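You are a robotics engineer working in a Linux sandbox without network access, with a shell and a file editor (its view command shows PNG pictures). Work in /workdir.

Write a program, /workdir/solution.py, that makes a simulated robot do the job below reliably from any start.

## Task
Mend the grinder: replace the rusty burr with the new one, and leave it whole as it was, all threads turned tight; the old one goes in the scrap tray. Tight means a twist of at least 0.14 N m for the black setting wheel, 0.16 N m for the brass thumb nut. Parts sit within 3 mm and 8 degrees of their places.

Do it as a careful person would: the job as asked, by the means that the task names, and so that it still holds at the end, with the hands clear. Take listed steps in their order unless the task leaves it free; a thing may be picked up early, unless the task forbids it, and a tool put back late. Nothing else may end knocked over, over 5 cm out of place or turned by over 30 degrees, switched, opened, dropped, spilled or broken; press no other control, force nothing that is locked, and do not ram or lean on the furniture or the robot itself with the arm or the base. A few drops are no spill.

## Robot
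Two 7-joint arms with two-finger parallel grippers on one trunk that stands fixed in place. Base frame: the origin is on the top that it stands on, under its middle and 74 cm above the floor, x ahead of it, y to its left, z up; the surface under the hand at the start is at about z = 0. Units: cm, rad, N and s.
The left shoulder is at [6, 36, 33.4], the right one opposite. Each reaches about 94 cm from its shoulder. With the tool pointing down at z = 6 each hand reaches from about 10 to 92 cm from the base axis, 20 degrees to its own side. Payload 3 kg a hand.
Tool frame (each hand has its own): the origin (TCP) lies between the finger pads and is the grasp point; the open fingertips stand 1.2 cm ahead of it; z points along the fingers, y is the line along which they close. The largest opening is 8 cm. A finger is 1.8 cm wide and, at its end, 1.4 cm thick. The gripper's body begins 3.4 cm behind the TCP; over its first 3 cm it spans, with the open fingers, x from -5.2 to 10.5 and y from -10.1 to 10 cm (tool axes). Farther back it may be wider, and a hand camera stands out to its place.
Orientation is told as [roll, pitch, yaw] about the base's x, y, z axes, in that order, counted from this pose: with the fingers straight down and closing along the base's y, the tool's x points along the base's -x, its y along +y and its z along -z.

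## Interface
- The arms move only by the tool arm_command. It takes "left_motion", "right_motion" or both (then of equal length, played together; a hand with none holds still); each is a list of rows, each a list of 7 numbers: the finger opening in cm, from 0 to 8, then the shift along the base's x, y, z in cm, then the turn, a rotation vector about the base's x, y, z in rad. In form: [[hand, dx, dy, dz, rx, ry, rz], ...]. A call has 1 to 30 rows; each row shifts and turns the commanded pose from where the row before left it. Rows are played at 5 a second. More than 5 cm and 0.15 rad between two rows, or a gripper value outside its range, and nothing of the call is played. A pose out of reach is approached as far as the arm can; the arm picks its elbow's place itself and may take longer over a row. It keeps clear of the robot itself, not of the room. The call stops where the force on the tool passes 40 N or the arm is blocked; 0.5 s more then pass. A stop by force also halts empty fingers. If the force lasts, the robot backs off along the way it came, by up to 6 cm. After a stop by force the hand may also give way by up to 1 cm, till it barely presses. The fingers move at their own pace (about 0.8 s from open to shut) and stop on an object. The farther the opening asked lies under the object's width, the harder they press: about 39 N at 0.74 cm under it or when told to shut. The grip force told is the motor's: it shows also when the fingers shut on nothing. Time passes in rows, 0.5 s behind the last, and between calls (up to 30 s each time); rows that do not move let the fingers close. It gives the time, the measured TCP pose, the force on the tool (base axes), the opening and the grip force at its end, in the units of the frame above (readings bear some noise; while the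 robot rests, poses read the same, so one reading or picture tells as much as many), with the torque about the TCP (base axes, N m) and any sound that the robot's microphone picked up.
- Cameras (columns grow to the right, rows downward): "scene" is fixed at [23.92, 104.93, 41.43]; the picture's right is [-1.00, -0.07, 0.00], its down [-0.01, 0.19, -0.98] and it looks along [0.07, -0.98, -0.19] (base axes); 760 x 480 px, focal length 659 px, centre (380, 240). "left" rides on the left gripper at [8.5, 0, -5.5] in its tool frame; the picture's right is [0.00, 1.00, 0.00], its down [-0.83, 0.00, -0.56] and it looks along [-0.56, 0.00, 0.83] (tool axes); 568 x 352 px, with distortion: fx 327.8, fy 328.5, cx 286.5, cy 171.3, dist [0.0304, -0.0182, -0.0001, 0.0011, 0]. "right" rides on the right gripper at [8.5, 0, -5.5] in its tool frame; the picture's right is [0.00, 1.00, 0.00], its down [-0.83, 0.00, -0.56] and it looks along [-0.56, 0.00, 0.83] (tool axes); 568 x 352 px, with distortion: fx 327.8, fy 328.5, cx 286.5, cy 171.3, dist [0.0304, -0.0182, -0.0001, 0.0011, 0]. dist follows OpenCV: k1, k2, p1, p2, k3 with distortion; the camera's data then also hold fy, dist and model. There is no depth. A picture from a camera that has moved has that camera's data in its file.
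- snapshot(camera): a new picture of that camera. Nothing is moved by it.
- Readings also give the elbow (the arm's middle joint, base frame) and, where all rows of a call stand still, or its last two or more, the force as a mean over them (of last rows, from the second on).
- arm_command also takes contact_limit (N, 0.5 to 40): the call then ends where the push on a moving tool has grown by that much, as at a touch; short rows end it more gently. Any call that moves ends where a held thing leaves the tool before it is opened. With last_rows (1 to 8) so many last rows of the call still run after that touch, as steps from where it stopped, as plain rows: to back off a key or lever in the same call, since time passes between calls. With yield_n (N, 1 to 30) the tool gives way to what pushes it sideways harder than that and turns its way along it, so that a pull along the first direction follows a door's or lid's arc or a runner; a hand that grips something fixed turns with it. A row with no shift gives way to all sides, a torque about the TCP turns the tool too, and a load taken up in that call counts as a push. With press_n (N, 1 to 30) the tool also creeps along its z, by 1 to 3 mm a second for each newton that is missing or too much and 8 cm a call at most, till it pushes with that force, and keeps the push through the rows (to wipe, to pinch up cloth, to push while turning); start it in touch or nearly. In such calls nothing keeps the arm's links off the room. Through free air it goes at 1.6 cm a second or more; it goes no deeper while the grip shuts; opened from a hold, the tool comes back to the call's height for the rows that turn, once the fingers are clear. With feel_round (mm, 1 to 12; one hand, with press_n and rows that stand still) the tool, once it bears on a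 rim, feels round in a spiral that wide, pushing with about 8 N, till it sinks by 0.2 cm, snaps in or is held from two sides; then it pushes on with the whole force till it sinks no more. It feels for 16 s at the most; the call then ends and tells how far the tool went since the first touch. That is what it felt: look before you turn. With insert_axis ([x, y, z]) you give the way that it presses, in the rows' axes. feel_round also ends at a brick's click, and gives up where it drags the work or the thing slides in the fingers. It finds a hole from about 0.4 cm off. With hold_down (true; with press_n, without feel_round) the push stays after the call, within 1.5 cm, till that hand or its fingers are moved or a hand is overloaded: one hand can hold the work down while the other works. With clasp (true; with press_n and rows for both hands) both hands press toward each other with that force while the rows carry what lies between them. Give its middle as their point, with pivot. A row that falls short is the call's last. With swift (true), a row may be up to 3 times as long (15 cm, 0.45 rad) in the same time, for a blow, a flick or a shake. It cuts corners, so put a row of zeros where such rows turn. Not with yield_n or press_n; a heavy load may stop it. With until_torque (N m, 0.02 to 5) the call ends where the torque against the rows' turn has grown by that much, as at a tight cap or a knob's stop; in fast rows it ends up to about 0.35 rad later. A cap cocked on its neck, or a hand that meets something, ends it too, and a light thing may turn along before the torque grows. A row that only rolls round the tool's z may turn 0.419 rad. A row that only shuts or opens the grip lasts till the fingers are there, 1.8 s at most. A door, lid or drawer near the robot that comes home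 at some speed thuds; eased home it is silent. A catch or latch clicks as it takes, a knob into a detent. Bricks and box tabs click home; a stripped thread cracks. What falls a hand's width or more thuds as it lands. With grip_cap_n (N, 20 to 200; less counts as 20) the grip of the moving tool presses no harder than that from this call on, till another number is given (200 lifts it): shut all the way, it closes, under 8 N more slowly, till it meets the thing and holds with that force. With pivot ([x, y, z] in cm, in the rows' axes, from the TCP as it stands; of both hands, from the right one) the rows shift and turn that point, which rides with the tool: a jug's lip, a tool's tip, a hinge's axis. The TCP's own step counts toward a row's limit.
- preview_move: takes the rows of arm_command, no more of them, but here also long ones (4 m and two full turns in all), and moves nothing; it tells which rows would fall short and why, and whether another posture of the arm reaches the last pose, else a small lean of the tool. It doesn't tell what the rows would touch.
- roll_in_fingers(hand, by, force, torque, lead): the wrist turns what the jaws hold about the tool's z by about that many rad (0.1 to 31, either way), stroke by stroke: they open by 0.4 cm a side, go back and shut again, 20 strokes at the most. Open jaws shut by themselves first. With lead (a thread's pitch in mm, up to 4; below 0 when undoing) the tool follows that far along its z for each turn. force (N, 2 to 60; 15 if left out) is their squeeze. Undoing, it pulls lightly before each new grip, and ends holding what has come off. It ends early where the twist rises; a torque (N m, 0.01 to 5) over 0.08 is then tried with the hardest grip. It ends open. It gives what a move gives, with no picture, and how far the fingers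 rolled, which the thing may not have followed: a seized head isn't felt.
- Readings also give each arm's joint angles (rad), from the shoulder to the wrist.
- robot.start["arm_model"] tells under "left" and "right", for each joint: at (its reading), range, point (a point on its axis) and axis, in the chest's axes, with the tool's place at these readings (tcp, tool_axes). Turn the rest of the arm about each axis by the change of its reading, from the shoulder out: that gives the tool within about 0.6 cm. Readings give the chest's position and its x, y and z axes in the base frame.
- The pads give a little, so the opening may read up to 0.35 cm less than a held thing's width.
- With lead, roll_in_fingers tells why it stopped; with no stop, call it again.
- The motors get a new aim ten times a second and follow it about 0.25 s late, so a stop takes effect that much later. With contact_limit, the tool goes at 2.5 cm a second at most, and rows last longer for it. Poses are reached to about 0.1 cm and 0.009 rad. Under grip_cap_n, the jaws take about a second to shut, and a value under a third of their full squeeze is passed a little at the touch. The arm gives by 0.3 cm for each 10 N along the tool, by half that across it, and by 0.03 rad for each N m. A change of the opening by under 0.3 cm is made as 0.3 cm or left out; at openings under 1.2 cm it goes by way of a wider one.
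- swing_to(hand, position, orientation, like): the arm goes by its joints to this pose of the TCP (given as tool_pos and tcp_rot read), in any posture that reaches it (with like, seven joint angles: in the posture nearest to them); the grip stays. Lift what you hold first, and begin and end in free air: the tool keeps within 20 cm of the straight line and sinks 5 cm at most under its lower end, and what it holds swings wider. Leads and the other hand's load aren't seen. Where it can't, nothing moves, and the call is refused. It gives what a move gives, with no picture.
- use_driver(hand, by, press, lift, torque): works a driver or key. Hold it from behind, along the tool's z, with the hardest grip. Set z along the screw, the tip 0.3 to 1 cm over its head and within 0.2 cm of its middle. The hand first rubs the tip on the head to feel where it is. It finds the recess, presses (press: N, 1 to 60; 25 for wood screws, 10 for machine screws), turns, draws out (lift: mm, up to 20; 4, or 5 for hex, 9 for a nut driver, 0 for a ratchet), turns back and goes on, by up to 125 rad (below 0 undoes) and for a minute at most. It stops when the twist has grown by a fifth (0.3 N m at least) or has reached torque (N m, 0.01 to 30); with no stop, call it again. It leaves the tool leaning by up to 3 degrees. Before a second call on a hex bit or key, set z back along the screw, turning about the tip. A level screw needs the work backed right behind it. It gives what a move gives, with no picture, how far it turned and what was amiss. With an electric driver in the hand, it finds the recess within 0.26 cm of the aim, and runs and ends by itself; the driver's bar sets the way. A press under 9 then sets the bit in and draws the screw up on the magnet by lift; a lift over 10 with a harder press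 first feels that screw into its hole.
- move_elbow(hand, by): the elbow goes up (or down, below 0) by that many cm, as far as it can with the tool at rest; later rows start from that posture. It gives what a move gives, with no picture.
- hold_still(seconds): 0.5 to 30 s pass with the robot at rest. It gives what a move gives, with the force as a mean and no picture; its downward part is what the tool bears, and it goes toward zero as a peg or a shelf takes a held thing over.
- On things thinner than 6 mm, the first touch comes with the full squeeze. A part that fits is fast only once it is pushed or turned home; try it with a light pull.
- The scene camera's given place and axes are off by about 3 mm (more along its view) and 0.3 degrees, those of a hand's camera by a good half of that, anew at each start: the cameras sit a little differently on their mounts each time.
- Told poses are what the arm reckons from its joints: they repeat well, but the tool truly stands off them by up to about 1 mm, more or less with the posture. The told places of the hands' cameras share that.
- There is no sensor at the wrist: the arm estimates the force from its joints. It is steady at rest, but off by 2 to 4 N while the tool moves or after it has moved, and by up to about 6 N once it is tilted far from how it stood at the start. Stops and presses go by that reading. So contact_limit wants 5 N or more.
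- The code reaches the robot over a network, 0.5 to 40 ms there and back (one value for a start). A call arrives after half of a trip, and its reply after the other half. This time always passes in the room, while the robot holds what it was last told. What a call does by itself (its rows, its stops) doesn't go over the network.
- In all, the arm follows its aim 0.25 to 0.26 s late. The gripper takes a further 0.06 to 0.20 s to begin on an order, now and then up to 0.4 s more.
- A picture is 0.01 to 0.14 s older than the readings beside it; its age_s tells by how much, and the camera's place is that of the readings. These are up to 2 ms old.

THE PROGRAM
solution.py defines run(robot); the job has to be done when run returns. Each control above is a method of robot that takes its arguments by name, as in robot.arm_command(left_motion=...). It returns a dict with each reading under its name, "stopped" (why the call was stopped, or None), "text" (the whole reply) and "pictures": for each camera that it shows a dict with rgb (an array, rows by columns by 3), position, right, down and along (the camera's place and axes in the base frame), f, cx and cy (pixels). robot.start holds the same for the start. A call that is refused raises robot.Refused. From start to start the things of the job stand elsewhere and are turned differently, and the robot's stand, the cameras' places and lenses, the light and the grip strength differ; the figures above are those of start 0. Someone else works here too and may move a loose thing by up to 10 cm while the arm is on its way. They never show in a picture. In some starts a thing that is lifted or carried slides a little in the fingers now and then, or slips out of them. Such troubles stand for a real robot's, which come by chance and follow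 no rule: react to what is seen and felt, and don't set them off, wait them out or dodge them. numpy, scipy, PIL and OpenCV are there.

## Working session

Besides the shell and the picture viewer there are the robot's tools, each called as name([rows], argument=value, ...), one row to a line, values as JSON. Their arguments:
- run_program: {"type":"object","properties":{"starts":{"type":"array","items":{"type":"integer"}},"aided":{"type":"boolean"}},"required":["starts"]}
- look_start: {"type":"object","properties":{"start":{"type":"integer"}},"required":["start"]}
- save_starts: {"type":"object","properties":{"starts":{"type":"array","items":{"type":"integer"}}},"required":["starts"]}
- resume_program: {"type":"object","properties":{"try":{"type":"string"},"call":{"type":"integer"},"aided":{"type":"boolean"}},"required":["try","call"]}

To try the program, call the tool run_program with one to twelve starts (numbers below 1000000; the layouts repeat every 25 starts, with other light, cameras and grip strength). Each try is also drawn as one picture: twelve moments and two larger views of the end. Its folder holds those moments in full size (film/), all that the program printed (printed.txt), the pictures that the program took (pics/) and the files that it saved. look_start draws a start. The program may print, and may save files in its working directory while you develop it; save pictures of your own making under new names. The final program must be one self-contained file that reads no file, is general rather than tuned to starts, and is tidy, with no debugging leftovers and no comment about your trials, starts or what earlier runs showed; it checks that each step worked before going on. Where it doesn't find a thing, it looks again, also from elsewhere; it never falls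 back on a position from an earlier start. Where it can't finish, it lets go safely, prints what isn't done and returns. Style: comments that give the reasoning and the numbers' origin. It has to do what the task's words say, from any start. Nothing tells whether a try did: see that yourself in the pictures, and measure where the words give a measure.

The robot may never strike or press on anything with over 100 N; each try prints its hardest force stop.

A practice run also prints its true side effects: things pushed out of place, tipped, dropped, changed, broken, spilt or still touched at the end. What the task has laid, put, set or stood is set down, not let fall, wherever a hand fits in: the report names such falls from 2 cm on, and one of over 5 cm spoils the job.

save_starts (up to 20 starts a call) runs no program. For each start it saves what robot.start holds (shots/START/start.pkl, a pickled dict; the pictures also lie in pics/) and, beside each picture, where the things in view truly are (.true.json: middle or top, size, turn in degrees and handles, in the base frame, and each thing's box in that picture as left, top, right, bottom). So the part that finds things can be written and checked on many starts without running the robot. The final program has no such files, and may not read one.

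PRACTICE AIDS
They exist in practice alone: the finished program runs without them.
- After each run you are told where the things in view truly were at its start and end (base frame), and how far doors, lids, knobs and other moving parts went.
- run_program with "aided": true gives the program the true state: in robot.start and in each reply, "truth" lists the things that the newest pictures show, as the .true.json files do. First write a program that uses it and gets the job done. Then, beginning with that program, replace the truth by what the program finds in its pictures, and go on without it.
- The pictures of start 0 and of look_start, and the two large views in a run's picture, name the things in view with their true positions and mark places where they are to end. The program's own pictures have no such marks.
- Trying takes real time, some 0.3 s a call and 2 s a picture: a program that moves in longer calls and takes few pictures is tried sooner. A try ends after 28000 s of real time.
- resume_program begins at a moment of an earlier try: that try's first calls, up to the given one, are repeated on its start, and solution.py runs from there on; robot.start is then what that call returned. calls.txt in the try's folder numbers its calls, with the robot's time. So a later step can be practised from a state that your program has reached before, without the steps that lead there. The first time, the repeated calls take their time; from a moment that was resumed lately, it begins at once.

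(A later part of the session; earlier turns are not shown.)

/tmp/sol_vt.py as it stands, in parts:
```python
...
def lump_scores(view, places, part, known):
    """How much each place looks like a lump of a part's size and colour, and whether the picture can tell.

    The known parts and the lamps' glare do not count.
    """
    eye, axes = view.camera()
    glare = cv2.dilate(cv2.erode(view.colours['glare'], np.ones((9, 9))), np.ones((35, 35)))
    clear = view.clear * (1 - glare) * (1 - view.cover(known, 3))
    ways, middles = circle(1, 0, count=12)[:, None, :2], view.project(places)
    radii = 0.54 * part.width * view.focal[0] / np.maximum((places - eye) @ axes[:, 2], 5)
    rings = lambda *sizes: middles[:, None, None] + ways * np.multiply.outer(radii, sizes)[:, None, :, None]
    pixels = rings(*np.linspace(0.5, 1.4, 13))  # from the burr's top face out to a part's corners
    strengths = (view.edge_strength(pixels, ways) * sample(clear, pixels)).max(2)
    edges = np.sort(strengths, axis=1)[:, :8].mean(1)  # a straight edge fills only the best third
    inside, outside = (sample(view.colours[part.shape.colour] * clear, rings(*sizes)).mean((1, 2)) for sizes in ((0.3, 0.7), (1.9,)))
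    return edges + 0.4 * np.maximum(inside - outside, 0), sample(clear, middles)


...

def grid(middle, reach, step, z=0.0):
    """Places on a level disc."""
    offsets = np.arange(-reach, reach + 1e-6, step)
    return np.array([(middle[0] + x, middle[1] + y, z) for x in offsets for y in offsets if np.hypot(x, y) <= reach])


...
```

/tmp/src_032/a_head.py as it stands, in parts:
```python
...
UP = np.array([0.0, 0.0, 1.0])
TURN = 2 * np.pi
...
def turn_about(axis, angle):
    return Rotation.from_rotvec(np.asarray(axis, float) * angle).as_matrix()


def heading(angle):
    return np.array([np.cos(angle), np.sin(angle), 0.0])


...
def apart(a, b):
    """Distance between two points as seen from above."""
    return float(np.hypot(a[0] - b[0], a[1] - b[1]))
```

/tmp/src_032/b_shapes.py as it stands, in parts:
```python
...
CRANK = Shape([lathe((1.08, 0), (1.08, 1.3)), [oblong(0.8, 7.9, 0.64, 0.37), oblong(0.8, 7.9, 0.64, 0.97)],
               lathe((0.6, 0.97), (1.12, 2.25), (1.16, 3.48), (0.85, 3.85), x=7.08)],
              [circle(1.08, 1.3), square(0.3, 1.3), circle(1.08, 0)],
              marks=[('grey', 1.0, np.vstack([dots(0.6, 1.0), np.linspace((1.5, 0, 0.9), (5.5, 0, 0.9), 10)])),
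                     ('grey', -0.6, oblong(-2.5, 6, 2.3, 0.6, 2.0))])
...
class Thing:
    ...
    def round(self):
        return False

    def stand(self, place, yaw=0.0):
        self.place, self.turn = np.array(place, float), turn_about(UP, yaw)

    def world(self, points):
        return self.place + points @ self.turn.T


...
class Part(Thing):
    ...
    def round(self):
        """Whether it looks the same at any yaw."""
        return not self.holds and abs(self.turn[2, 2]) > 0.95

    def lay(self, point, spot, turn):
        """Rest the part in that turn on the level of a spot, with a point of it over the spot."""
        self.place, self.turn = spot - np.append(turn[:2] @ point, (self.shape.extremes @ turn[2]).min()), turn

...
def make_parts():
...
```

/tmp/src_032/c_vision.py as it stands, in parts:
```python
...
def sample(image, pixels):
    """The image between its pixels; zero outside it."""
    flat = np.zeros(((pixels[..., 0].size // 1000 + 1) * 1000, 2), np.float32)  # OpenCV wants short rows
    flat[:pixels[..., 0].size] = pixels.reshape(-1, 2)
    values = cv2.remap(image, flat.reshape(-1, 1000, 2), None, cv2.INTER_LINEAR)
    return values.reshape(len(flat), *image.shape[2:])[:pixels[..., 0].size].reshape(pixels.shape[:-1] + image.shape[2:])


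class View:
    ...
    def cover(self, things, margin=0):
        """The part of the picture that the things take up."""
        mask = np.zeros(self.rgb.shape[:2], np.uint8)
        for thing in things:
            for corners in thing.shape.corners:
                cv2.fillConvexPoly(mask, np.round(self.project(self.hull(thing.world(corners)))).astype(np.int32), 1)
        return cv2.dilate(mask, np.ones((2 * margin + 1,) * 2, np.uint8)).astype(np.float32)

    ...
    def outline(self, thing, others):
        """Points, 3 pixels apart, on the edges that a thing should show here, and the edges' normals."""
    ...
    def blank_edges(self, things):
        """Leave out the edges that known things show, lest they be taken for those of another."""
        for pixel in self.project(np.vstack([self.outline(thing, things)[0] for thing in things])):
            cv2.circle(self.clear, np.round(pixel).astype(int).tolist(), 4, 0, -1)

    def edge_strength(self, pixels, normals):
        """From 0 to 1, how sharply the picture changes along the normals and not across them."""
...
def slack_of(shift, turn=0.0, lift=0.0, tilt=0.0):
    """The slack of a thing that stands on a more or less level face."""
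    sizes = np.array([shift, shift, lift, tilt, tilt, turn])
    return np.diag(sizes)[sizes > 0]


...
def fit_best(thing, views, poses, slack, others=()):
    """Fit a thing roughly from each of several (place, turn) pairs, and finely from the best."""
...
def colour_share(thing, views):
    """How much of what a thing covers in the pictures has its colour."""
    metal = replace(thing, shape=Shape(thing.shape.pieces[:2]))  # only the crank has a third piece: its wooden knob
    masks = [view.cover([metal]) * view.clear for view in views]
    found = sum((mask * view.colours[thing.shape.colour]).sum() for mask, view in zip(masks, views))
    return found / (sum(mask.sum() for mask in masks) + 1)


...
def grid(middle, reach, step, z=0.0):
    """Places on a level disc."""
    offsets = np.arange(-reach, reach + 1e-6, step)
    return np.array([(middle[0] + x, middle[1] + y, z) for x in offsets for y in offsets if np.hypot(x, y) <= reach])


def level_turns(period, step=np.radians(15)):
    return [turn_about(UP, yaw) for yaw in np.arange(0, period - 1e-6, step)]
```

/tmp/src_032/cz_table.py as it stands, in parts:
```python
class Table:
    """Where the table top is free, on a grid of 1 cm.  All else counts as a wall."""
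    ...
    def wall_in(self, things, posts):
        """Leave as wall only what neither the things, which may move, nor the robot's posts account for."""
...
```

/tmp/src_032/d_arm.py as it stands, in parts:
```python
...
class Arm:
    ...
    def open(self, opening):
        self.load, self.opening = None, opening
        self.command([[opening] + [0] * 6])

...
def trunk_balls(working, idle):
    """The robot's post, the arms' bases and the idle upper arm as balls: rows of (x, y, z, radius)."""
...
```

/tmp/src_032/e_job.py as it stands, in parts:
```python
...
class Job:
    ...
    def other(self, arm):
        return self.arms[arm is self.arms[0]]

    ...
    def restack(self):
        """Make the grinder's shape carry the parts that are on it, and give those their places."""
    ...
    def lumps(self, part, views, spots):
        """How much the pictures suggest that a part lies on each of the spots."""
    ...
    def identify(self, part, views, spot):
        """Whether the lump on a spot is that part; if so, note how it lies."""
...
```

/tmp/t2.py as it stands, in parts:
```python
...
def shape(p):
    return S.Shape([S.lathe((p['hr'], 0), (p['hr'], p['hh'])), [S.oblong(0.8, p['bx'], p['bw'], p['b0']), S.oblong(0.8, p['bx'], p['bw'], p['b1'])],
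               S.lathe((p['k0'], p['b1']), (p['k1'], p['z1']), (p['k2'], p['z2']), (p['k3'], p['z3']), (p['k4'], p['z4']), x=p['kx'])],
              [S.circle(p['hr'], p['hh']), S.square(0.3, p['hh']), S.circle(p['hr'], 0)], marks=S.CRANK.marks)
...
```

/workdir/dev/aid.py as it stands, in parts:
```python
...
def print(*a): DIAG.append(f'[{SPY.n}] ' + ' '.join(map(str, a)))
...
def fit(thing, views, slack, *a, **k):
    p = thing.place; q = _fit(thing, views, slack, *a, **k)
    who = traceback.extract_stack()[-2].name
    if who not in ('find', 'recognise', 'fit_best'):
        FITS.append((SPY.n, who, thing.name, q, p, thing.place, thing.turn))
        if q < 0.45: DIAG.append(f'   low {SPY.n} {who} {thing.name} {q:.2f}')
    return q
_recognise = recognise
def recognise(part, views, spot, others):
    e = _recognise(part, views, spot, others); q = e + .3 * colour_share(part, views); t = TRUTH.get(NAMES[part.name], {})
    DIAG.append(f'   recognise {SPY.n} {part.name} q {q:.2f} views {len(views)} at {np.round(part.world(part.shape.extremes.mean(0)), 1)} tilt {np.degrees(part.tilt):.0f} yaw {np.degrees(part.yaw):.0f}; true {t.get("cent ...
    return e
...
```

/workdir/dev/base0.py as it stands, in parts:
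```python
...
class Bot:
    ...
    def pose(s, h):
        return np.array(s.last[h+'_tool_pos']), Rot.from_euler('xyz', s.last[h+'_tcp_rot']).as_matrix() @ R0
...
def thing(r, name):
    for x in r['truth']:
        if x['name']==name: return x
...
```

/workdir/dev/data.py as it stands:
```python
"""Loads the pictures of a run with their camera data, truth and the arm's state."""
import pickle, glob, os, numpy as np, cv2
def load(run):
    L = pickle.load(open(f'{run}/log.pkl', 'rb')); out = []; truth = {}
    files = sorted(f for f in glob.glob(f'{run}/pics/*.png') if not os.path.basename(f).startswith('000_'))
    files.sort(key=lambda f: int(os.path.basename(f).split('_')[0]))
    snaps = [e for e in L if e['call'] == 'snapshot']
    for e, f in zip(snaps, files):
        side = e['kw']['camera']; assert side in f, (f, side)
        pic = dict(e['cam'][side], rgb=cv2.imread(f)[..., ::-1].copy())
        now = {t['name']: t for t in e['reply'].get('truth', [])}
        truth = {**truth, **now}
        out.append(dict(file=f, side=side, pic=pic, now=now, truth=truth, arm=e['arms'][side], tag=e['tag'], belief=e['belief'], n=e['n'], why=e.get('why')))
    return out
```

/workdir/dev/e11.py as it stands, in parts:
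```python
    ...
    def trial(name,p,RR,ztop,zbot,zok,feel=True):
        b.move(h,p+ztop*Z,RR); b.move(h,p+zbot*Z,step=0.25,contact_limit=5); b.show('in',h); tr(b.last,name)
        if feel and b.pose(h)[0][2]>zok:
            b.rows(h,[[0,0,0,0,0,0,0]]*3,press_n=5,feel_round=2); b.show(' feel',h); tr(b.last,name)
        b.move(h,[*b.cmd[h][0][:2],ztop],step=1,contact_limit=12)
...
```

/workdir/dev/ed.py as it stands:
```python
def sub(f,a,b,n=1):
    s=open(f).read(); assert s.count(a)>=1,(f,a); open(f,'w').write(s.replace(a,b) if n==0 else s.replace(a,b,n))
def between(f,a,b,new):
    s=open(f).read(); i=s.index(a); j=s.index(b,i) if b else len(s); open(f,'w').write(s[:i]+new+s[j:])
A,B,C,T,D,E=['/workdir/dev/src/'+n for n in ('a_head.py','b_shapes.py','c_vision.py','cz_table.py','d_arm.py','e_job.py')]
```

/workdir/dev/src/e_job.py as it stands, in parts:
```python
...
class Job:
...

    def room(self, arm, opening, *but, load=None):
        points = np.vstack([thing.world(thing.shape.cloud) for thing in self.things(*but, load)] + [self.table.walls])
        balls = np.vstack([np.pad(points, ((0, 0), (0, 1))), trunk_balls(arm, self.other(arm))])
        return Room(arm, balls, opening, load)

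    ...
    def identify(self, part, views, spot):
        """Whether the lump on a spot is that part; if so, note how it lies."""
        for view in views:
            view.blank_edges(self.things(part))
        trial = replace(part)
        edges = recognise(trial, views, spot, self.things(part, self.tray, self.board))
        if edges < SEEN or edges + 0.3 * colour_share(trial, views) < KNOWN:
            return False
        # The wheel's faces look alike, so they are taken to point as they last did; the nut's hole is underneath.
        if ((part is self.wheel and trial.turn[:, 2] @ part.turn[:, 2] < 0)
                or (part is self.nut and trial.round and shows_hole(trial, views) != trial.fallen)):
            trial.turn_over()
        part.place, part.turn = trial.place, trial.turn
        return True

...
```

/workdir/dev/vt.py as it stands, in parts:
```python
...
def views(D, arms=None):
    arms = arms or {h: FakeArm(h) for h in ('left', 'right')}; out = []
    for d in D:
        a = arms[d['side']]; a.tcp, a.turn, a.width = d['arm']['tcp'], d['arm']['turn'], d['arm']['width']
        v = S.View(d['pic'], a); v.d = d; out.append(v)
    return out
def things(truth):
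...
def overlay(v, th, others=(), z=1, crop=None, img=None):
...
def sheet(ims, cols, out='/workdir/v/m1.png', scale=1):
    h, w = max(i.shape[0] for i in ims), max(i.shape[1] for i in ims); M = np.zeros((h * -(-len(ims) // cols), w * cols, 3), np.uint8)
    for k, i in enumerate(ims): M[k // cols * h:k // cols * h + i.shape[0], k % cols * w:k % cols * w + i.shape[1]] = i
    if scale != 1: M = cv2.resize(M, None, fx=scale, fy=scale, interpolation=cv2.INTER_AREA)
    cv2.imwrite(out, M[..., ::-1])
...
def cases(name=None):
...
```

View /workdir/v/m1.png

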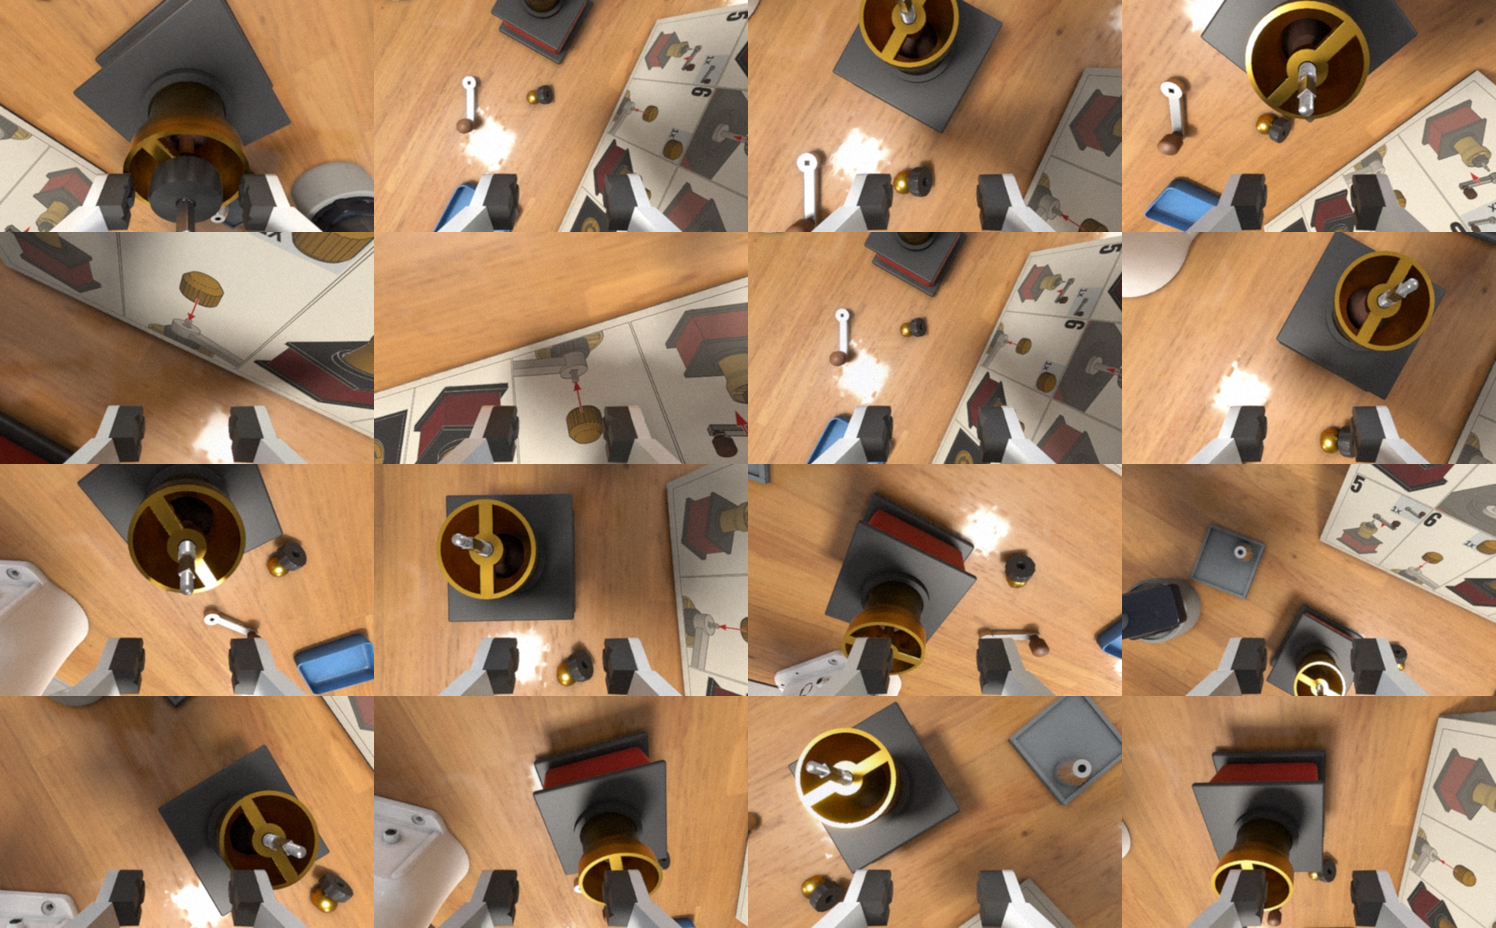

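```bash
cd /workdir; cat runs/032_start122/pics/190_left.json | tr -d ' \n' | cut -c1-700; echo; cat dev/t_q8.py | head -30; ls dev; cat dev/sab.py | head -60; sed -n 1,97p dev/src/b_shapes.py | sed -n '40,97p'
```

```text
{"position":[38.72,-15.01,37.97],"right":[0.2577,0.9663,-0.0018],"down":[0.9663,-0.2577,0.0036],"along":[0.003,-0.0026,-1.0],"f":327.8,"cx":286.5,"cy":171.3,"fy":328.5,"dist":[0.0304,-0.0182,-0.0001,0.0011,0],"model":"radial","age_s":0.029}

"""collect all recognise cases into v/cases.pkl"""
import sys,re,glob; sys.path.insert(0,'/workdir/dev')
from vt import *
import pickle
out=[]
for run in sorted(glob.glob('runs/0[23][0-9]_start*')):
    if run<'runs/026': continue
    try: lines=[l for l in open(run+'/diag.txt') if 'recognise' in l and 'views 2' in l]
    except FileNotFoundError: continue
    if not lines: continue
    D=load(run); L=pickle.load(open(f'{run}/log.pkl','rb')); byn={e['n']:e for e in L}
    for l in lines:
        m=re.match(r'\s*recognise (\d+) (.*) q ([\d.]+) views.* at \[(.*?)\] tilt (\d+).*; true (\[.*\]|None) (\S+) (\S+)',l)
        if not m: continue
        n,name,q=int(m[1]),m[2],float(m[3])
        if n+1 not in byn: continue
        out.append(dict(run=run,n=n,name=name,q=q,at=np.array(m[4].split(),float),tilt=int(m[5]),true=eval(m[6]),true_tilt=eval(m[7]),first=[d for d in D[:4]],D=[d for d in D if d['n']<=n][-2:],B=byn[n+1]['belief']))
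pickle.dump(out,open('v/cases.pkl','wb')); print(len(out))
aid.py
aid_old.py
base0.py
build.sh
bundle.py
data.py
dbg.py
e1.py
e10.py
e11.py
e12.py
e13.py
e14.py
e15.py
e16.py
e2.py
e3.py
e4.py
e5.py
e6.py
e7.py
e8.py
e9.py
ed.py
mock.py
mocks.sh
mont.py
plan.py
plans.py
plans_now.py
sab.py
src
survey_only.py
t_home.py
t_leaf.py
t_leaf2.py
t_line.py
t_load.py
t_lump.py
t_q10.py
t_q11.py
t_q5.py
t_q6.py
t_q7.py
t_q8.py
t_q9.py
t_spin.py
t_survey.py
t_twist.py
tail.py
trace.py
unused.py
vt.py


# ======================= practice only: flips and drops on purpose =======================
SIGN = [1.0]
_landing_leans = landing_leans
def landing_leans(part):
    if SIGN[0] > 0: return _landing_leans(part)
    leans = np.linspace(*LEANS, 60)
    ups = np.column_stack([np.sin(leans), 0 * leans, -np.cos(leans)])
    falls = np.maximum(hand_depth(ups) - part.depth(ups), 0)
    tilts = np.arccos(np.clip(-ups @ part.in_hand[1][:, 2], -1, 1))
    best = np.argmin(np.where(falls < 1.2, np.maximum(tilts - 0.3, 0) + 0.2 * tilts + 0.08 * falls + 0.01 * np.abs(leans), np.inf))
    return leans[[best]], tilts[[best]]
def true_tilt(part): return TRUTH[NAMES[part.name]]['tilt']
class Sab(Job):
    def find_again(self, part):
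        self.missing.append(part); self.recover(set())
    def flip(self, part):
        for k in range(3):
            arm = self.working; SIGN[0] = -1
            try:
                room = self.room(arm, part.opening, self.board)
                grasps = self.ranked(arm, self.rate_anyhow(arm, part, room))
                self.reach_for(arm, part, grasps); part.tumbled = True; arm.grip(part); arm.load = part; part.hold(arm); part.tumbled = True; arm.shift(3 * UP)
                self.outlook = lambda *a: 0.0
                self.set_down(arm, part, self.table_poses)
            except Lost as e: print('flip:', e)
            finally: SIGN[0] = 1; self.__dict__.pop('outlook', None)
            axis = part.turn[:, 2]; self.find_again(part)
            print('flip', k, part.name, 'true tilt', true_tilt(part), 'believed', round(np.degrees(part.tilt)))
            if true_tilt(part) > 150 or part.tilt > 3: break
        if part is self.wheel and part.tilt > 3: part.turn_over()
        if true_tilt(part) > 150 and part.tilt < 2.5 and part is not self.wheel:
            part.lay(np.zeros(3), part.world(part.shape.extremes.mean(0)) * [1, 1, 0], turn_about([0, 1, 0], np.pi)); print('MISREAD, set from truth')
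    def toss(self, part, z, lean):
        try:
            arm, grasps, _ = self.choose(part, self.table_poses, set()); self.use(arm); self.take(arm, part, grasps)
            for pose in self.table_poses(arm, part)[:8]:
                if self.travel(arm, Pose(pose.tcp * [1, 1, 0] + z * UP, pose.yaw, lean)): break
            part.follow(arm); arm.open(8.0); self.robot.hold_still(seconds=1.0)
        except Lost as e: print('toss:', e)
        self.find_again(part); print('tossed', part.name, 'true tilt', true_tilt(part), 'believed', round(np.degrees(part.tilt)))
        self.stand_up(part)
    def skew(self):
        arm = self.mechanic; self.use(arm); a = self.inspect(arm); print('askew', np.degrees(a))
        self.crank.turn = turn_about(UP, -0.1) @ self.crank.turn
        self.straighten_crank(arm, a + 0.1); print('skewed', TRUTH['crank']['yaw'], TRUTH['grinder body']['yaw'])
    def stand_up(self, part):
        self.bring(part, self.table_poses); print('STANDS', part.name, 'true tilt', true_tilt(part))
    def steps(self):
        steps = list(Job.steps(self)); yield steps[0]

        plan = min(PLANS, key=lambda p: apart(p, self.grinder.place)); count, name, acts = PLANS[plan]
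        if apart(plan, self.grinder.place) > 0.5: count, acts = 20, []
        yield from steps[1:1 + count]
        part = getattr(self, name)
        for act in acts:
            if act == 'flip': yield f'flip the {part.name}', lambda: self.flip(part)
            elif act == 'skew': yield 'skew', self.skew
            elif act == 'check': yield 'check', self.check
    marks = (np.arange(count) + 0.5) * ends[-1] / count
    side = np.searchsorted(ends, marks)
    runs = (np.roll(loop, -1, 0) - loop)[side]
    return loop[side] + runs * (1 - (ends[side] - marks) / lengths[side])[:, None], runs


class Shape:
    """A thing's form in its own axes, with the origin under its middle and z along its axis.

    pieces: convex pieces, each a list of level loops; their outlines show as edges in a picture.
    rims:   further loops that show as edges.
    marks:  (colour, weight, points): what colour a picture has, or lacks, where the points fall.
    """

    def __init__(self, pieces, rims=(), marks=()):
        self.pieces, self.rims, self.marks = list(pieces), list(rims), list(marks)
        self.colour = marks[0][0] if marks else None
        self.corners = [np.vstack(piece) for piece in pieces]
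        self.faces = [np.unique(ConvexHull(corners).equations.round(3), axis=0) for corners in self.corners]
        layers = [layer for piece in pieces for low, high in zip(piece, piece[1:])
                  for layer in np.linspace(low, high, int(abs(high[0, 2] - low[0, 2]) / 1.5) + 2)]
        points = np.vstack([along_loop(layer, 0.7)[0] for layer in layers])
        self.cloud = points[np.unique(np.round(points / 0.5), axis=0, return_index=True)[1]]
        self.extremes = np.vstack(self.corners)

    def carrying(self, other, height):
        """This shape with another one on its axis."""
        lift = height * UP
        return Shape(self.pieces + [[loop + lift for loop in piece] for piece in other.pieces],
                     self.rims + [rim + lift for rim in other.rims],
                     self.marks + [(colour, weight / 2, points + lift) for colour, weight, points in other.marks if colour == 'brass'])


def dots(radius, z, x=0.0):
    return circle(radius, z, x, 10)


def frame(half, z):
    return along_loop(square(half, z), half / 2)[0]


SHAFT_TOP = 16.6
BODY = Shape([slab(5.93, 0, 1.3, 0.15), slab(4.88, 1.3, 6.72), slab(5.47, 6.72, 7.04, 0.15),
              lathe((0.38, 7.1), (0.38, 14.3), (0.21, 16.5))], [circle(2.57, 7.84)],
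             marks=[('grey', 1.0, frame(4.7, 7.1)), ('grey', -0.7, frame(6.8, 7.1)), ('wood', 0.3, dots(11.5, 0))])
TRAY = Shape([[square(5.25, 0, 0.73), square(5.45, 2.05, 0.73)]],
             marks=[('blue', 1.0, frame(4.5, 1.5)), ('blue', -0.7, frame(6.5, 1.5))])
BOARD = Shape([slab(4.97, 0, 0.85)], [square(4.52, 0.85)],
              marks=[('grey', 1.0, frame(4.2, 0.6)), ('grey', -0.7, frame(6.0, 0.6)), ('wood', 0.3, frame(6.0, 0.6))])
NUT = Shape([lathe((1.15, 0), (1.23, 0.2), (1.23, 1.17), (1.14, 1.37), (0.91, 1.62), (0.25, 1.72))],
            [circle(1.15, 0), circle(0.35, 0)],
            marks=[('brass', 1.0, dots(0.7, 0.9)), ('brass', -0.6, dots(2.3, 0.9))])
WHEEL = Shape([lathe((1.53, 0), (1.53, 1.24))], [circle(1.53, 1.24), circle(0.42, 1.24), circle(0.42, 0)],
              marks=[('dark', 1.0, dots(1.0, 0.7)), ('dark', -0.6, dots(2.6, 0.7))])
BURR_PIECES = [lathe((1.67, 0), (1.68, 1.25), (1.36, 1.9), (0.95, 2.57))]
# Bright steel mirrors what it stands on, so a burr's outline is faint and its hole counts threefold.
BURR_RIMS = [circle(0.95, 2.57)] + 3 * [circle(0.45, 2.57), circle(0.45, 0)]
BURR = Shape(BURR_PIECES, BURR_RIMS, marks=[('grey', 1.0, dots(0.7, 2.6))])
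```

```bash
cd /workdir; cat >> dev/data.py <<'E'
import json
def load_clean(run, width=4.0):
    """Pictures of a clean run; the tool's pose follows from the camera's."""
    CAM = np.array([[0, 1, 0], [-.83, 0, -.56], [-.56, 0, .83]]) / [[1], [1.00125], [1.00125]]; out = []
    for f in sorted((f for f in glob.glob(f'{run}/pics/*.png') if not os.path.basename(f).startswith('000_')), key=lambda f: int(os.path.basename(f).split('_')[0])):
        j = json.load(open(f[:-4] + '.json')); R = np.array([j['right'], j['down'], j['along']]).T @ CAM
        out.append(dict(file=f, n=int(os.path.basename(f).split('_')[0]), side=f[:-4].split('_')[-1], pic=dict(j, rgb=cv2.imread(f)[..., ::-1].copy()),
                        arm=dict(tcp=np.array(j['position']) - R @ [8.5, 0, -5.5], turn=R, width=width if len(out) > 3 else 8.0)))
    return out
E
cat > dev/t_prop.py <<'E'
import sys; sys.path.insert(0,'/workdir/dev')
from vt import *
from data import load_clean
D=load_clean('/workdir/runs/032_start122'); V={d['n']:v for d,v in zip(D,views(D))}
j=S.Job.__new__(S.Job); j.arms=[]; j.missing=[]
j.grinder,j.tray,j.board=S.Thing('grinder',S.BODY),S.Thing('scrap tray',S.TRAY),S.Thing('board',S.BOARD); j.parts=S.make_parts(); j.nut,j.crank,j.wheel,j.hopper,j.rusty,j.new=j.parts
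j.table=S.Table([V[n] for n in (6,7,10,11)]); j.grinder.stand([22.4,-13.6,0],np.radians(-44)); j.tray.stand([53.4,-34.1,0],np.radians(-43)); j.board.stand([14,5,0],np.radians(-50)); j.new.stand([14.7,5.6,.6])
j.nut.mounted=j.crank.mounted=j.wheel.mounted=False; j.restack()
j.crank.stand(np.array([33.6,-30,0])-3.585*S.heading(np.radians(-15)),np.radians(-15))
j.table.wall_in([j.grinder,j.tray,j.board],[(0,0),(6,36),(6,-36)]); j.missing=[j.wheel]; j.wheel.stand([35,-20,17])
j.nut.stand([35,-20,0]); print('nut',S.fit_best(j.nut,[V[108]],[(p,np.eye(3)) for p in S.grid((35,-20),5,.7)],S.slack_of(.6)),j.nut.place)
if __name__=='__main__':
    spots=S.grid(j.nut.place,6,.5)
    for n in (190,194,198,213,222,226,230):
        sc=j.lumps(j.wheel,[V[n]],spots); k=np.argmax(sc); print(n,round(sc[k],2),spots[k])
E
python3 dev/t_prop.py; cd runs/032_start122/pics; python3 - <<'E'
import cv2,numpy as np
ims=[]
for n,(x,y) in {190:(250,142),194:(252,275),198:(232,192),222:(435,140),226:(310,305),230:(412,160)}.items():
    im=cv2.copyMakeBorder(cv2.imread(f'{n}_left.png'),50,50,50,50,0); ims.append(cv2.resize(im[y:y+100,x:x+100],None,fx=2.4,fy=2.4,interpolation=cv2.INTER_CUBIC))
cv2.imwrite('/workdir/v/m1.png',np.hstack(ims))
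E
```

```text
nut 0.5705935722176008 [ 35.25 -18.9    0.  ]
190 0.5 [ 34.75 -16.9    0.  ]
194 0.49 [ 35.75 -16.4    0.  ]
198 0.39 [ 36.25 -17.4    0.  ]
213 0.5 [ 34.75 -16.4    0.  ]
222 0.55 [ 36.25 -16.9    0.  ]
226 0.48 [ 35.25 -16.9    0.  ]
230 0.49 [ 34.75 -16.4    0.  ]
```

View /workdir/v/m1.png

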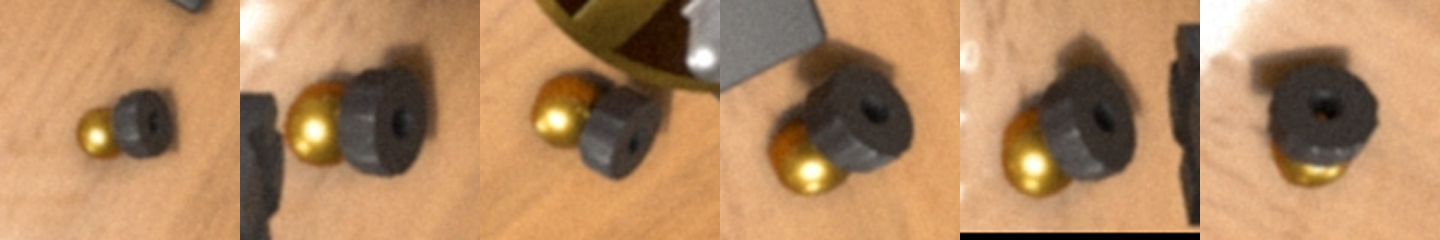

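```bash
cd /workdir; python3 - <<'E'
import sys; sys.path.insert(0,'dev')
from ed import *
sub(C,"""    The known parts and the lamps' glare do not count.
    \"\"\"""","""    The known parts and the lamps' glare do not count; but a lump may end against a known part.
    \"\"\"""")
sub(C,"""    clear = view.clear * (1 - glare) * (1 - view.cover(known, 3))
""","""    taken = view.cover(known, 3)
    clear = view.clear * (1 - glare) * (1 - taken)
""")
sub(C,"strengths = (view.edge_strength(pixels, ways) * sample(clear, pixels)).max(2)","strengths = (view.edge_strength(pixels, ways) * sample(clear, pixels) + 0.4 * sample(taken, pixels)).max(2)")
between(C,"def recognise(part","def grid(",'''def recognise(part, views, spot, others, propped):
    """Lay a part about a spot in the way that suits the pictures best; gives how well its edges do.

    If it may be propped on something, it is also tried at the tilts between those in which it can rest.
    """
    middle = (part.shape.corners[0].min(0) + part.shape.corners[-1].max(0)) / 2
    points = [middle] if len(part.shape.corners) < 3 else [0.6 * UP, *part.handles]  # the crank's hub or its knob
    slack = slack_of(0.25 * part.width + 0.4, 0.25)
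    resting = slack_of(0.3, 0.15, 0.05, 0.04 * (part.shape is CRANK)), 0.0
    leaning = slack_of(0.4, 0.15, 0.4, 0.3), 0.08  # its slack, and the handicap for being free to suit any picture better
    ways = [(rest, [resting] + propped * [leaning]) for rest in part.rests]
    ways += propped * [(turn_about([0, 1, 0], tilt), [leaning]) for tilt in np.radians([45, 135])]
    trials = []
    for rest, freedoms in ways:
        poses = []
        for turn in level_turns(TURN, TURN / 16) if part.holds or abs(rest[2, 2]) < 0.9 else [np.eye(3)]:
            for point in points:
                part.lay(point, spot, turn @ rest)
                poses.append((fit(part, views, slack, others, rough=True), part.place, part.turn))
        for (_, part.place, part.turn), (freedom, handicap) in itertools.product(sorted(poses, key=lambda pose: -pose[0])[:2], freedoms):
            quality = fit(part, views, freedom, others) - handicap
            trials.append((quality - 0.03 * part.fallen, part.place, part.turn))  # in doubt, it stands upright
    quality, part.place, part.turn = max(trials, key=lambda trial: trial[0])
    return quality


''')
sub(E,"""        edges = recognise(trial, views, spot, self.things(part, self.tray, self.board))
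""","""        propped = np.linalg.norm(self.clutter(part) - spot, axis=1).min() < np.ptp(part.shape.cloud[:, 0])
        edges = recognise(trial, views, spot, self.things(part, self.tray, self.board), bool(propped))
""")
sub(E,"""    def room(self, arm, opening, *but, load=None):
        points = np.vstack([thing.world(thing.shape.cloud) for thing in self.things(*but, load)] + [self.table.walls])
        balls = np.vstack([np.pad(points, ((0, 0), (0, 1))), trunk_balls(arm, self.other(arm))])
""","""    def clutter(self, *but):
        \"\"\"Points on all that stands about.\"\"\"
        return np.vstack([thing.world(thing.shape.cloud) for thing in self.things(*but)] + [self.table.walls])

    def room(self, arm, opening, *but, load=None):
        balls = np.vstack([np.pad(self.clutter(*but, load), ((0, 0), (0, 1))), trunk_balls(arm, self.other(arm))])
""")
sub('/workdir/dev/aid.py',"def recognise(part, views, spot, others):\n    e = _recognise(part, views, spot, others)","def recognise(part, views, spot, others, propped):\n    e = _recognise(part, views, spot, others, propped)")
E
cat >> dev/t_prop.py <<'E'
    ims=[]
    for pair in ((194,222),(226,230),(198,194),(222,230)):
        vs=[V[n] for n in pair]; sc=j.lumps(j.wheel,vs,spots); k=np.argmax(sc); j.wheel.stand([35,-20,17])
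        import time; t0=time.time(); ok=j.identify(j.wheel,vs,spots[k]); w=j.wheel
        print(pair,round(sc[k],2),ok,w.world(w.shape.extremes.mean(0)),round(np.degrees(w.tilt)),w.turn[:,2],'%.2f'%S.fit(S.replace(w),vs,S.slack_of(.01),[j.nut]),'low %.2f'%w.world(w.shape.extremes)[:,2].min(),'%.1fs'%(time.time()-t0))
        ims+=[overlay(v,w,[j.nut],3,90) for v in vs]
    sheet(ims,8)
E
python3 dev/t_prop.py; python3 dev/t_q8.py; cat > dev/t_q12.py <<'E'
import sys; sys.path.insert(0,'/workdir/dev')
from vt import *
import time
for k,(c,V,p,g) in enumerate(cases()):
    if k%2!=int(sys.argv[1]) or c['true'] is None: continue
    out=[]
    for propped in (False,True):
        t=S.replace(p); t0=time.time(); q=S.recognise(t,V,np.array([*c['at'][:2],0]) if p.name!='crank' else p.place*[1,1,0],[g],propped); out.append((round(q,2),round(np.degrees(t.tilt)),round(time.time()-t0)))
    same=abs(out[0][1]-out[1][1])<3
    print('.' if same else f"\n{c['run'][-11:]} {c['n']} {p.name} true {c['true_tilt']} d={S.apart(c['at'],c['true']):.1f} {out}\n",end='',flush=True)
E
(OMP_NUM_THREADS=1 timeout 550 python3 dev/t_q12.py 0 > /tmp/o1 2>&1 & sleep 3; OMP_NUM_THREADS=1 timeout 550 python3 dev/t_q12.py 1 > /tmp/o2 2>&1; wait); cat /tmp/o1 /tmp/o2 | grep -v '^$' | head -50
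```

```text
nut 0.5705935722176008 [ 35.25 -18.9    0.  ]
190 0.64 [ 34.75 -16.9    0.  ]
194 0.58 [ 35.25 -16.9    0.  ]
198 0.53 [ 36.25 -17.4    0.  ]
213 0.61 [ 35.25 -16.9    0.  ]
222 0.62 [ 36.25 -17.4    0.  ]
226 0.62 [ 35.25 -16.9    0.  ]
230 0.62 [ 35.25 -16.4    0.  ]
(194, 222) 0.6 True [ 35.27 -17.24   1.46] 60 [-0.74 -0.45  0.49] 0.46 low -0.17 0.6s
(226, 230) 0.62 True [ 35.25 -17.19   1.32] 47 [-0.54  0.49  0.68] 0.52 low -0.22 0.7s
(198, 194) 0.56 True [ 35.27 -17.26   1.49] 58 [0.14 0.84 0.52] 0.61 low -0.13 0.9s
(222, 230) 0.62 True [ 35.39 -17.38   1.17] 43 [-0.3   0.61  0.73] 0.61 low -0.32 0.6s
99
....................................
029_start74 100 new burr true 116 d=14.9 [(0.0, 0, 0), (np.float64(0.49), 56, 0)]
..................................................
029_start74 153 new burr true 116 d=19.4 [(np.float64(0.49), 120, 0), (np.float64(0.52), 55, 1)]
...........
```

View /workdir/v/m1.png

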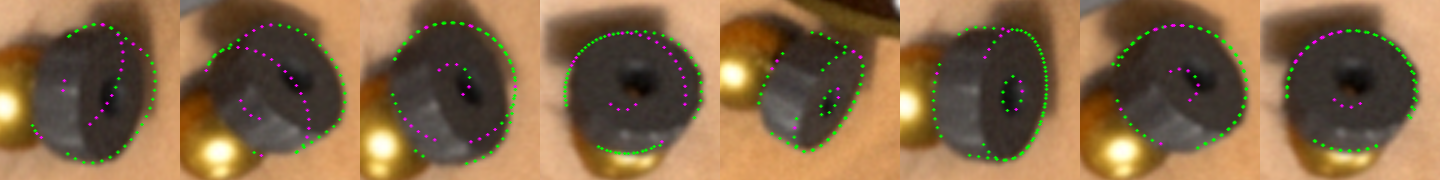

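```bash
cd /workdir; python3 - <<'E'
import sys; sys.path.insert(0,'dev')
from ed import *
sub(C,"np.radians([45, 135])]","np.radians([30, 60, 120, 150])]")
sub(C,"sorted(poses, key=lambda pose: -pose[0])[:2], freedoms)","sorted(poses, key=lambda pose: -pose[0])[:2 + 2 * propped], freedoms)")
E
python3 dev/t_prop.py | tail -4; cp v/m1.png v/m2.png; cat > dev/t_q13.py <<'E'
import sys; sys.path.insert(0,'/workdir/dev')
from vt import *
ims=[]
for c,V,p,g in cases():
    if c['true'] is None or S.apart(c['at'],c['true'])<3 or p.name=='crank': continue
    P={t.name:t for t in (S.Thing('scrap tray',S.TRAY),S.Thing('board',S.BOARD),*S.make_parts())}; known=[g]
    for k,t in P.items():
        if k!=p.name and not c['B'][k][2]: t.place,t.turn=c['B'][k][:2]; known.append(t)
    for v in V: v.blank_edges(known)
    out=[]
    for propped in (False,True):
        t=S.replace(p); q=S.recognise(t,V,np.array([*c['at'][:2],0]),[k for k in known if k.name not in('board','scrap tray')],propped); out.append((round(float(q),2),round(float(q+.3*S.colour_share(t,V)),2),round(np.degrees(t.tilt))))
    print(c['run'][-11:],c['n'],p.name,c['at'],out); ims+=[overlay(v,t,known,2,90) for v in V]
sheet(ims,8,'/workdir/v/m3.png')
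E
python3 dev/t_q13.py | head -20; python3 - <<'E'
import cv2,numpy as np
a,b=cv2.imread('/workdir/v/m2.png'),cv2.imread('/workdir/v/m3.png'); cv2.imwrite('/workdir/v/m1.png',np.vstack([a,b]))
E
```

```text
(194, 222) 0.6 True [ 35.26 -17.21   1.48] 62 [-0.72 -0.5   0.47] 0.47 low -0.16 1.4s
(226, 230) 0.62 True [ 35.23 -17.17   1.36] 59 [-0.58  0.63  0.51] 0.51 low -0.27 1.1s
(198, 194) 0.56 True [ 35.24 -17.25   1.55] 59 [0.14 0.84 0.52] 0.61 low -0.08 1.1s
(222, 230) 0.62 True [ 35.24 -17.08   1.48] 61 [0.13 0.86 0.49] 0.62 low -0.15 1.2s
028_start43 369 hopper [ 12.9 -22.4   2.4] [(0.62, 0.87, 180), (0.62, 0.87, 180)]
028_start44 401 new burr [16.7 24.6  8.6] [(0.0, 0.3, 0), (0.0, 0.3, 0)]
028_start44 415 new burr [25.  17.   8.5] [(0.19, 0.43, 120), (0.19, 0.43, 120)]
028_start44 424 new burr [23.9 24.4  8.4] [(0.0, 0.27, 0), (0.0, 0.27, 0)]
028_start46 259 setting wheel [ 43.7 -22.2   0.6] [(0.65, 0.85, 0), (0.65, 0.85, 0)]
028_start54 224 thumb nut [ 35.9 -16.8   0.6] [(0.61, 0.88, 180), (0.61, 0.88, 180)]
029_start71 207 setting wheel [ 26.7 -23.8   0.6] [(0.64, 0.89, 0), (0.64, 0.89, 0)]
029_start71 242 setting wheel [ 28.9 -21.9   1.5] [(0.72, 0.95, 90), (0.72, 0.95, 90)]
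029_start71 270 setting wheel [ 26.  -21.5   0.6] [(0.65, 0.89, 0), (0.65, 0.89, 0)]
029_start71 321 setting wheel [ 25.6 -23.9   0.6] [(0.64, 0.89, 0), (0.64, 0.89, 0)]
029_start71 358 setting wheel [ 27.6 -23.9   1.5] [(0.68, 0.83, 90), (0.68, 0.83, 90)]
029_start71 392 setting wheel [ 28.1 -24.4   0.6] [(0.64, 0.89, 0), (0.64, 0.89, 0)]
029_start71 422 setting wheel [ 27.6 -25.4   0.6] [(0.65, 0.9, 0), (0.65, 0.9, 0)]
029_start74 71 new burr [ 18.9 -17.4   8.7] [(0.25, 0.48, 90), (0.29, 0.49, 120)]
029_start74 91 new burr [ 12.9 -23.9   8.7] [(0.27, 0.55, 120), (0.27, 0.55, 120)]
029_start74 100 new burr [ 18.2 -19.8   8.7] [(0.0, 0.19, 0), (0.0, 0.19, 0)]
029_start74 120 new burr [ 13.  -23.9   8.7] [(0.33, 0.61, 120), (0.33, 0.61, 120)]
029_start74 129 new burr [ 19.1 -17.7   8.7] [(0.27, 0.45, 120), (0.27, 0.45, 120)]
029_start74 153 new burr [ 14.4 -22.2   8.7] [(0.28, 0.47, 90), (0.36, 0.52, 35)]
029_start74 163 new burr [ 18.2 -17.9   8.5] [(0.32, 0.5, 90), (0.32, 0.5, 90)]
```

View /workdir/v/m1.png

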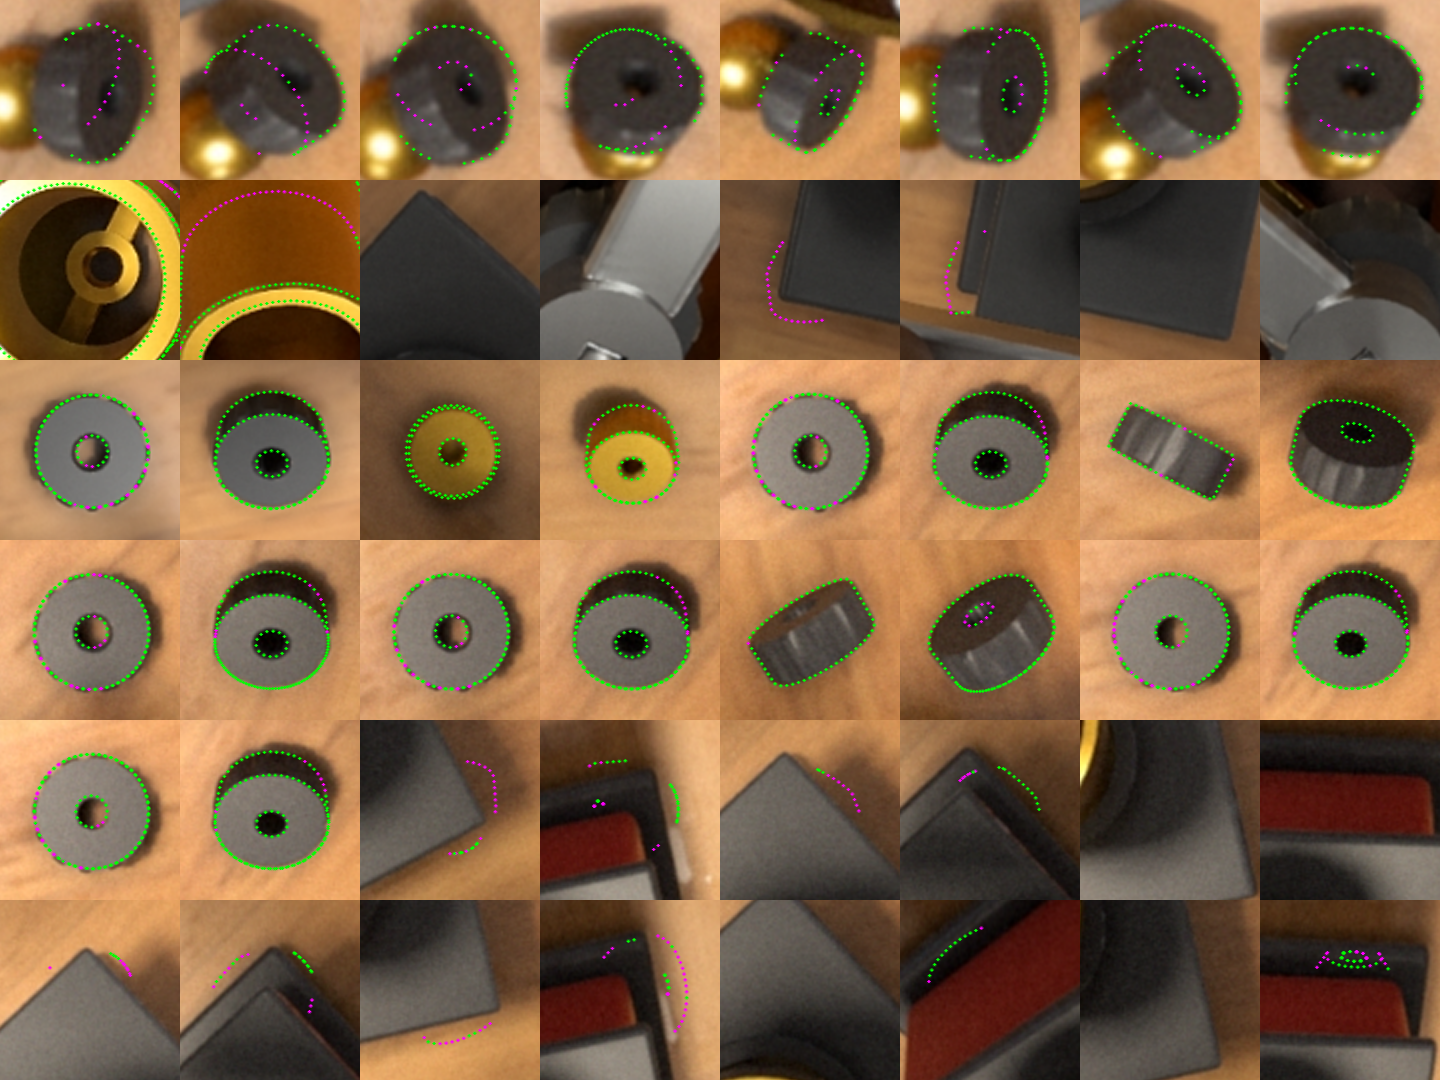

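```bash
cd /workdir; cat > /tmp/t.py <<'E'
import sys; sys.path.insert(0,'/workdir/dev')
from t_prop import *
from scipy.spatial.transform import Rotation as R
n2=S.replace(j.nut); print('nut now',S.fit(n2,[V[194],V[198],V[222],V[226]],S.slack_of(.8)),n2.place)
for pair in ((194,222),(226,230),(198,194),(222,230)):
    vs=[V[n] for n in pair]
    for v in vs: v.blank_edges(j.things(j.wheel))
    w=S.replace(j.wheel); w.turn=R.align_vectors([[.14,.84,.52]],[[0,0,1]])[0].as_matrix(); w.place=np.array([35.24,-17.2,1.52])-.62*w.turn[:,2]
    q=S.fit(w,vs,S.slack_of(.2,.1,.2,.1),[j.nut]); print(pair,round(q,2),w.turn[:,2],w.world(w.shape.extremes.mean(0)))
E
python3 /tmp/t.py
```

```text
nut 0.5705935722176008 [ 35.25 -18.9    0.  ]
nut now 0.3974992651687791 [ 34.91 -18.91   0.  ]
(194, 222) 0.6 [0.15 0.83 0.54] [ 35.29 -17.19   1.46]
(226, 230) 0.62 [0.14 0.84 0.53] [ 35.26 -17.22   1.26]
(198, 194) 0.61 [0.14 0.84 0.52] [ 35.25 -17.26   1.52]
(222, 230) 0.62 [0.13 0.86 0.49] [ 35.24 -17.09   1.46]
```

```bash
cd /workdir; for k in 6 14; do sed -i -E "s/\[:2 \+ [0-9]+ \* propped\]/[:2 + $k * propped]/" dev/src/c_vision.py; python3 dev/t_prop.py | tail -4; done
```

```text
(194, 222) 0.6 True [ 35.31 -17.19   1.41] 65 [-0.74 -0.52  0.43] 0.48 low -0.24 1.7s
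(226, 230) 0.62 True [ 35.29 -17.26   1.21] 55 [0.16 0.8  0.58] 0.59 low -0.40 1.5s
(198, 194) 0.56 True [ 35.28 -17.48   1.37] 48 [-0.71  0.22  0.67] 0.53 low -0.18 1.4s
(222, 230) 0.62 True [ 35.26 -17.1    1.47] 59 [0.12 0.85 0.51] 0.61 low -0.16 1.5s
(194, 222) 0.6 True [ 35.31 -17.19   1.41] 65 [-0.74 -0.52  0.43] 0.48 low -0.24 2.8s
(226, 230) 0.62 True [ 35.29 -17.26   1.21] 55 [0.16 0.8  0.58] 0.59 low -0.40 4.1s
(198, 194) 0.56 True [ 35.28 -17.48   1.37] 48 [-0.71  0.22  0.67] 0.53 low -0.18 3.7s
(222, 230) 0.62 True [ 35.26 -17.1    1.47] 59 [0.12 0.85 0.51] 0.61 low -0.16 4.0s
```

```bash
cd /workdir; cat > /tmp/t.py <<'E'
import sys; sys.path.insert(0,'/workdir/dev')
from t_prop import *
_fit=S.fit; R=[]
def fit(t,v,s,o=(),**k):
    q=_fit(t,v,s,o,**k)
    if not k: R.append((round(q,2),t.turn[:,2].round(2).tolist(),t.world(t.shape.extremes.mean(0)).round(1).tolist(),sum(len(x.outline(t,o)[0]) for x in v)))
    return q
S.fit=fit; spots=S.grid(j.nut.place,6,.5)
for pair in ((194,222),(198,194)):
    vs=[V[n] for n in pair]; sc=j.lumps(j.wheel,vs,spots); R.clear(); j.wheel.stand([35,-20,17]); j.identify(j.wheel,vs,spots[np.argmax(sc)]); print(pair,spots[np.argmax(sc)],j.wheel.turn[:,2])
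    for r in sorted(R,reverse=True)[:6]: print('  ',r)
E
python3 /tmp/t.py
```

```text
nut 0.5705935722176008 [ 35.25 -18.9    0.  ]
(194, 222) [ 35.25 -16.9    0.  ] [-0.74 -0.52  0.43]
   (np.float64(0.65), [0.74, 0.52, -0.43], [35.3, -17.2, 1.4], 103)
   (np.float64(0.63), [0.77, 0.42, -0.49], [35.3, -17.2, 1.5], 108)
   (np.float64(0.63), [0.74, 0.5, -0.45], [35.3, -17.2, 1.5], 106)
   (np.float64(0.63), [0.73, 0.52, -0.45], [35.3, -17.2, 1.5], 106)
   (np.float64(0.63), [0.72, 0.5, -0.47], [35.3, -17.2, 1.5], 104)
   (np.float64(0.61), [0.81, 0.3, -0.51], [35.3, -17.3, 1.4], 109)
(198, 194) [ 35.25 -16.9    0.  ] [-0.71  0.22  0.67]
   (np.float64(0.62), [0.77, -0.28, -0.57], [35.3, -17.5, 1.3], 91)
   (np.float64(0.62), [0.71, -0.22, -0.67], [35.3, -17.5, 1.4], 93)
   (np.float64(0.61), [0.15, 0.84, 0.53], [35.2, -17.3, 1.6], 137)
   (np.float64(0.61), [0.14, 0.84, 0.52], [35.2, -17.3, 1.5], 134)
   (np.float64(0.61), [0.12, 0.84, 0.52], [35.3, -17.3, 1.5], 136)
   (np.float64(0.61), [-0.14, -0.82, -0.55], [35.3, -17.3, 1.5], 110)
```

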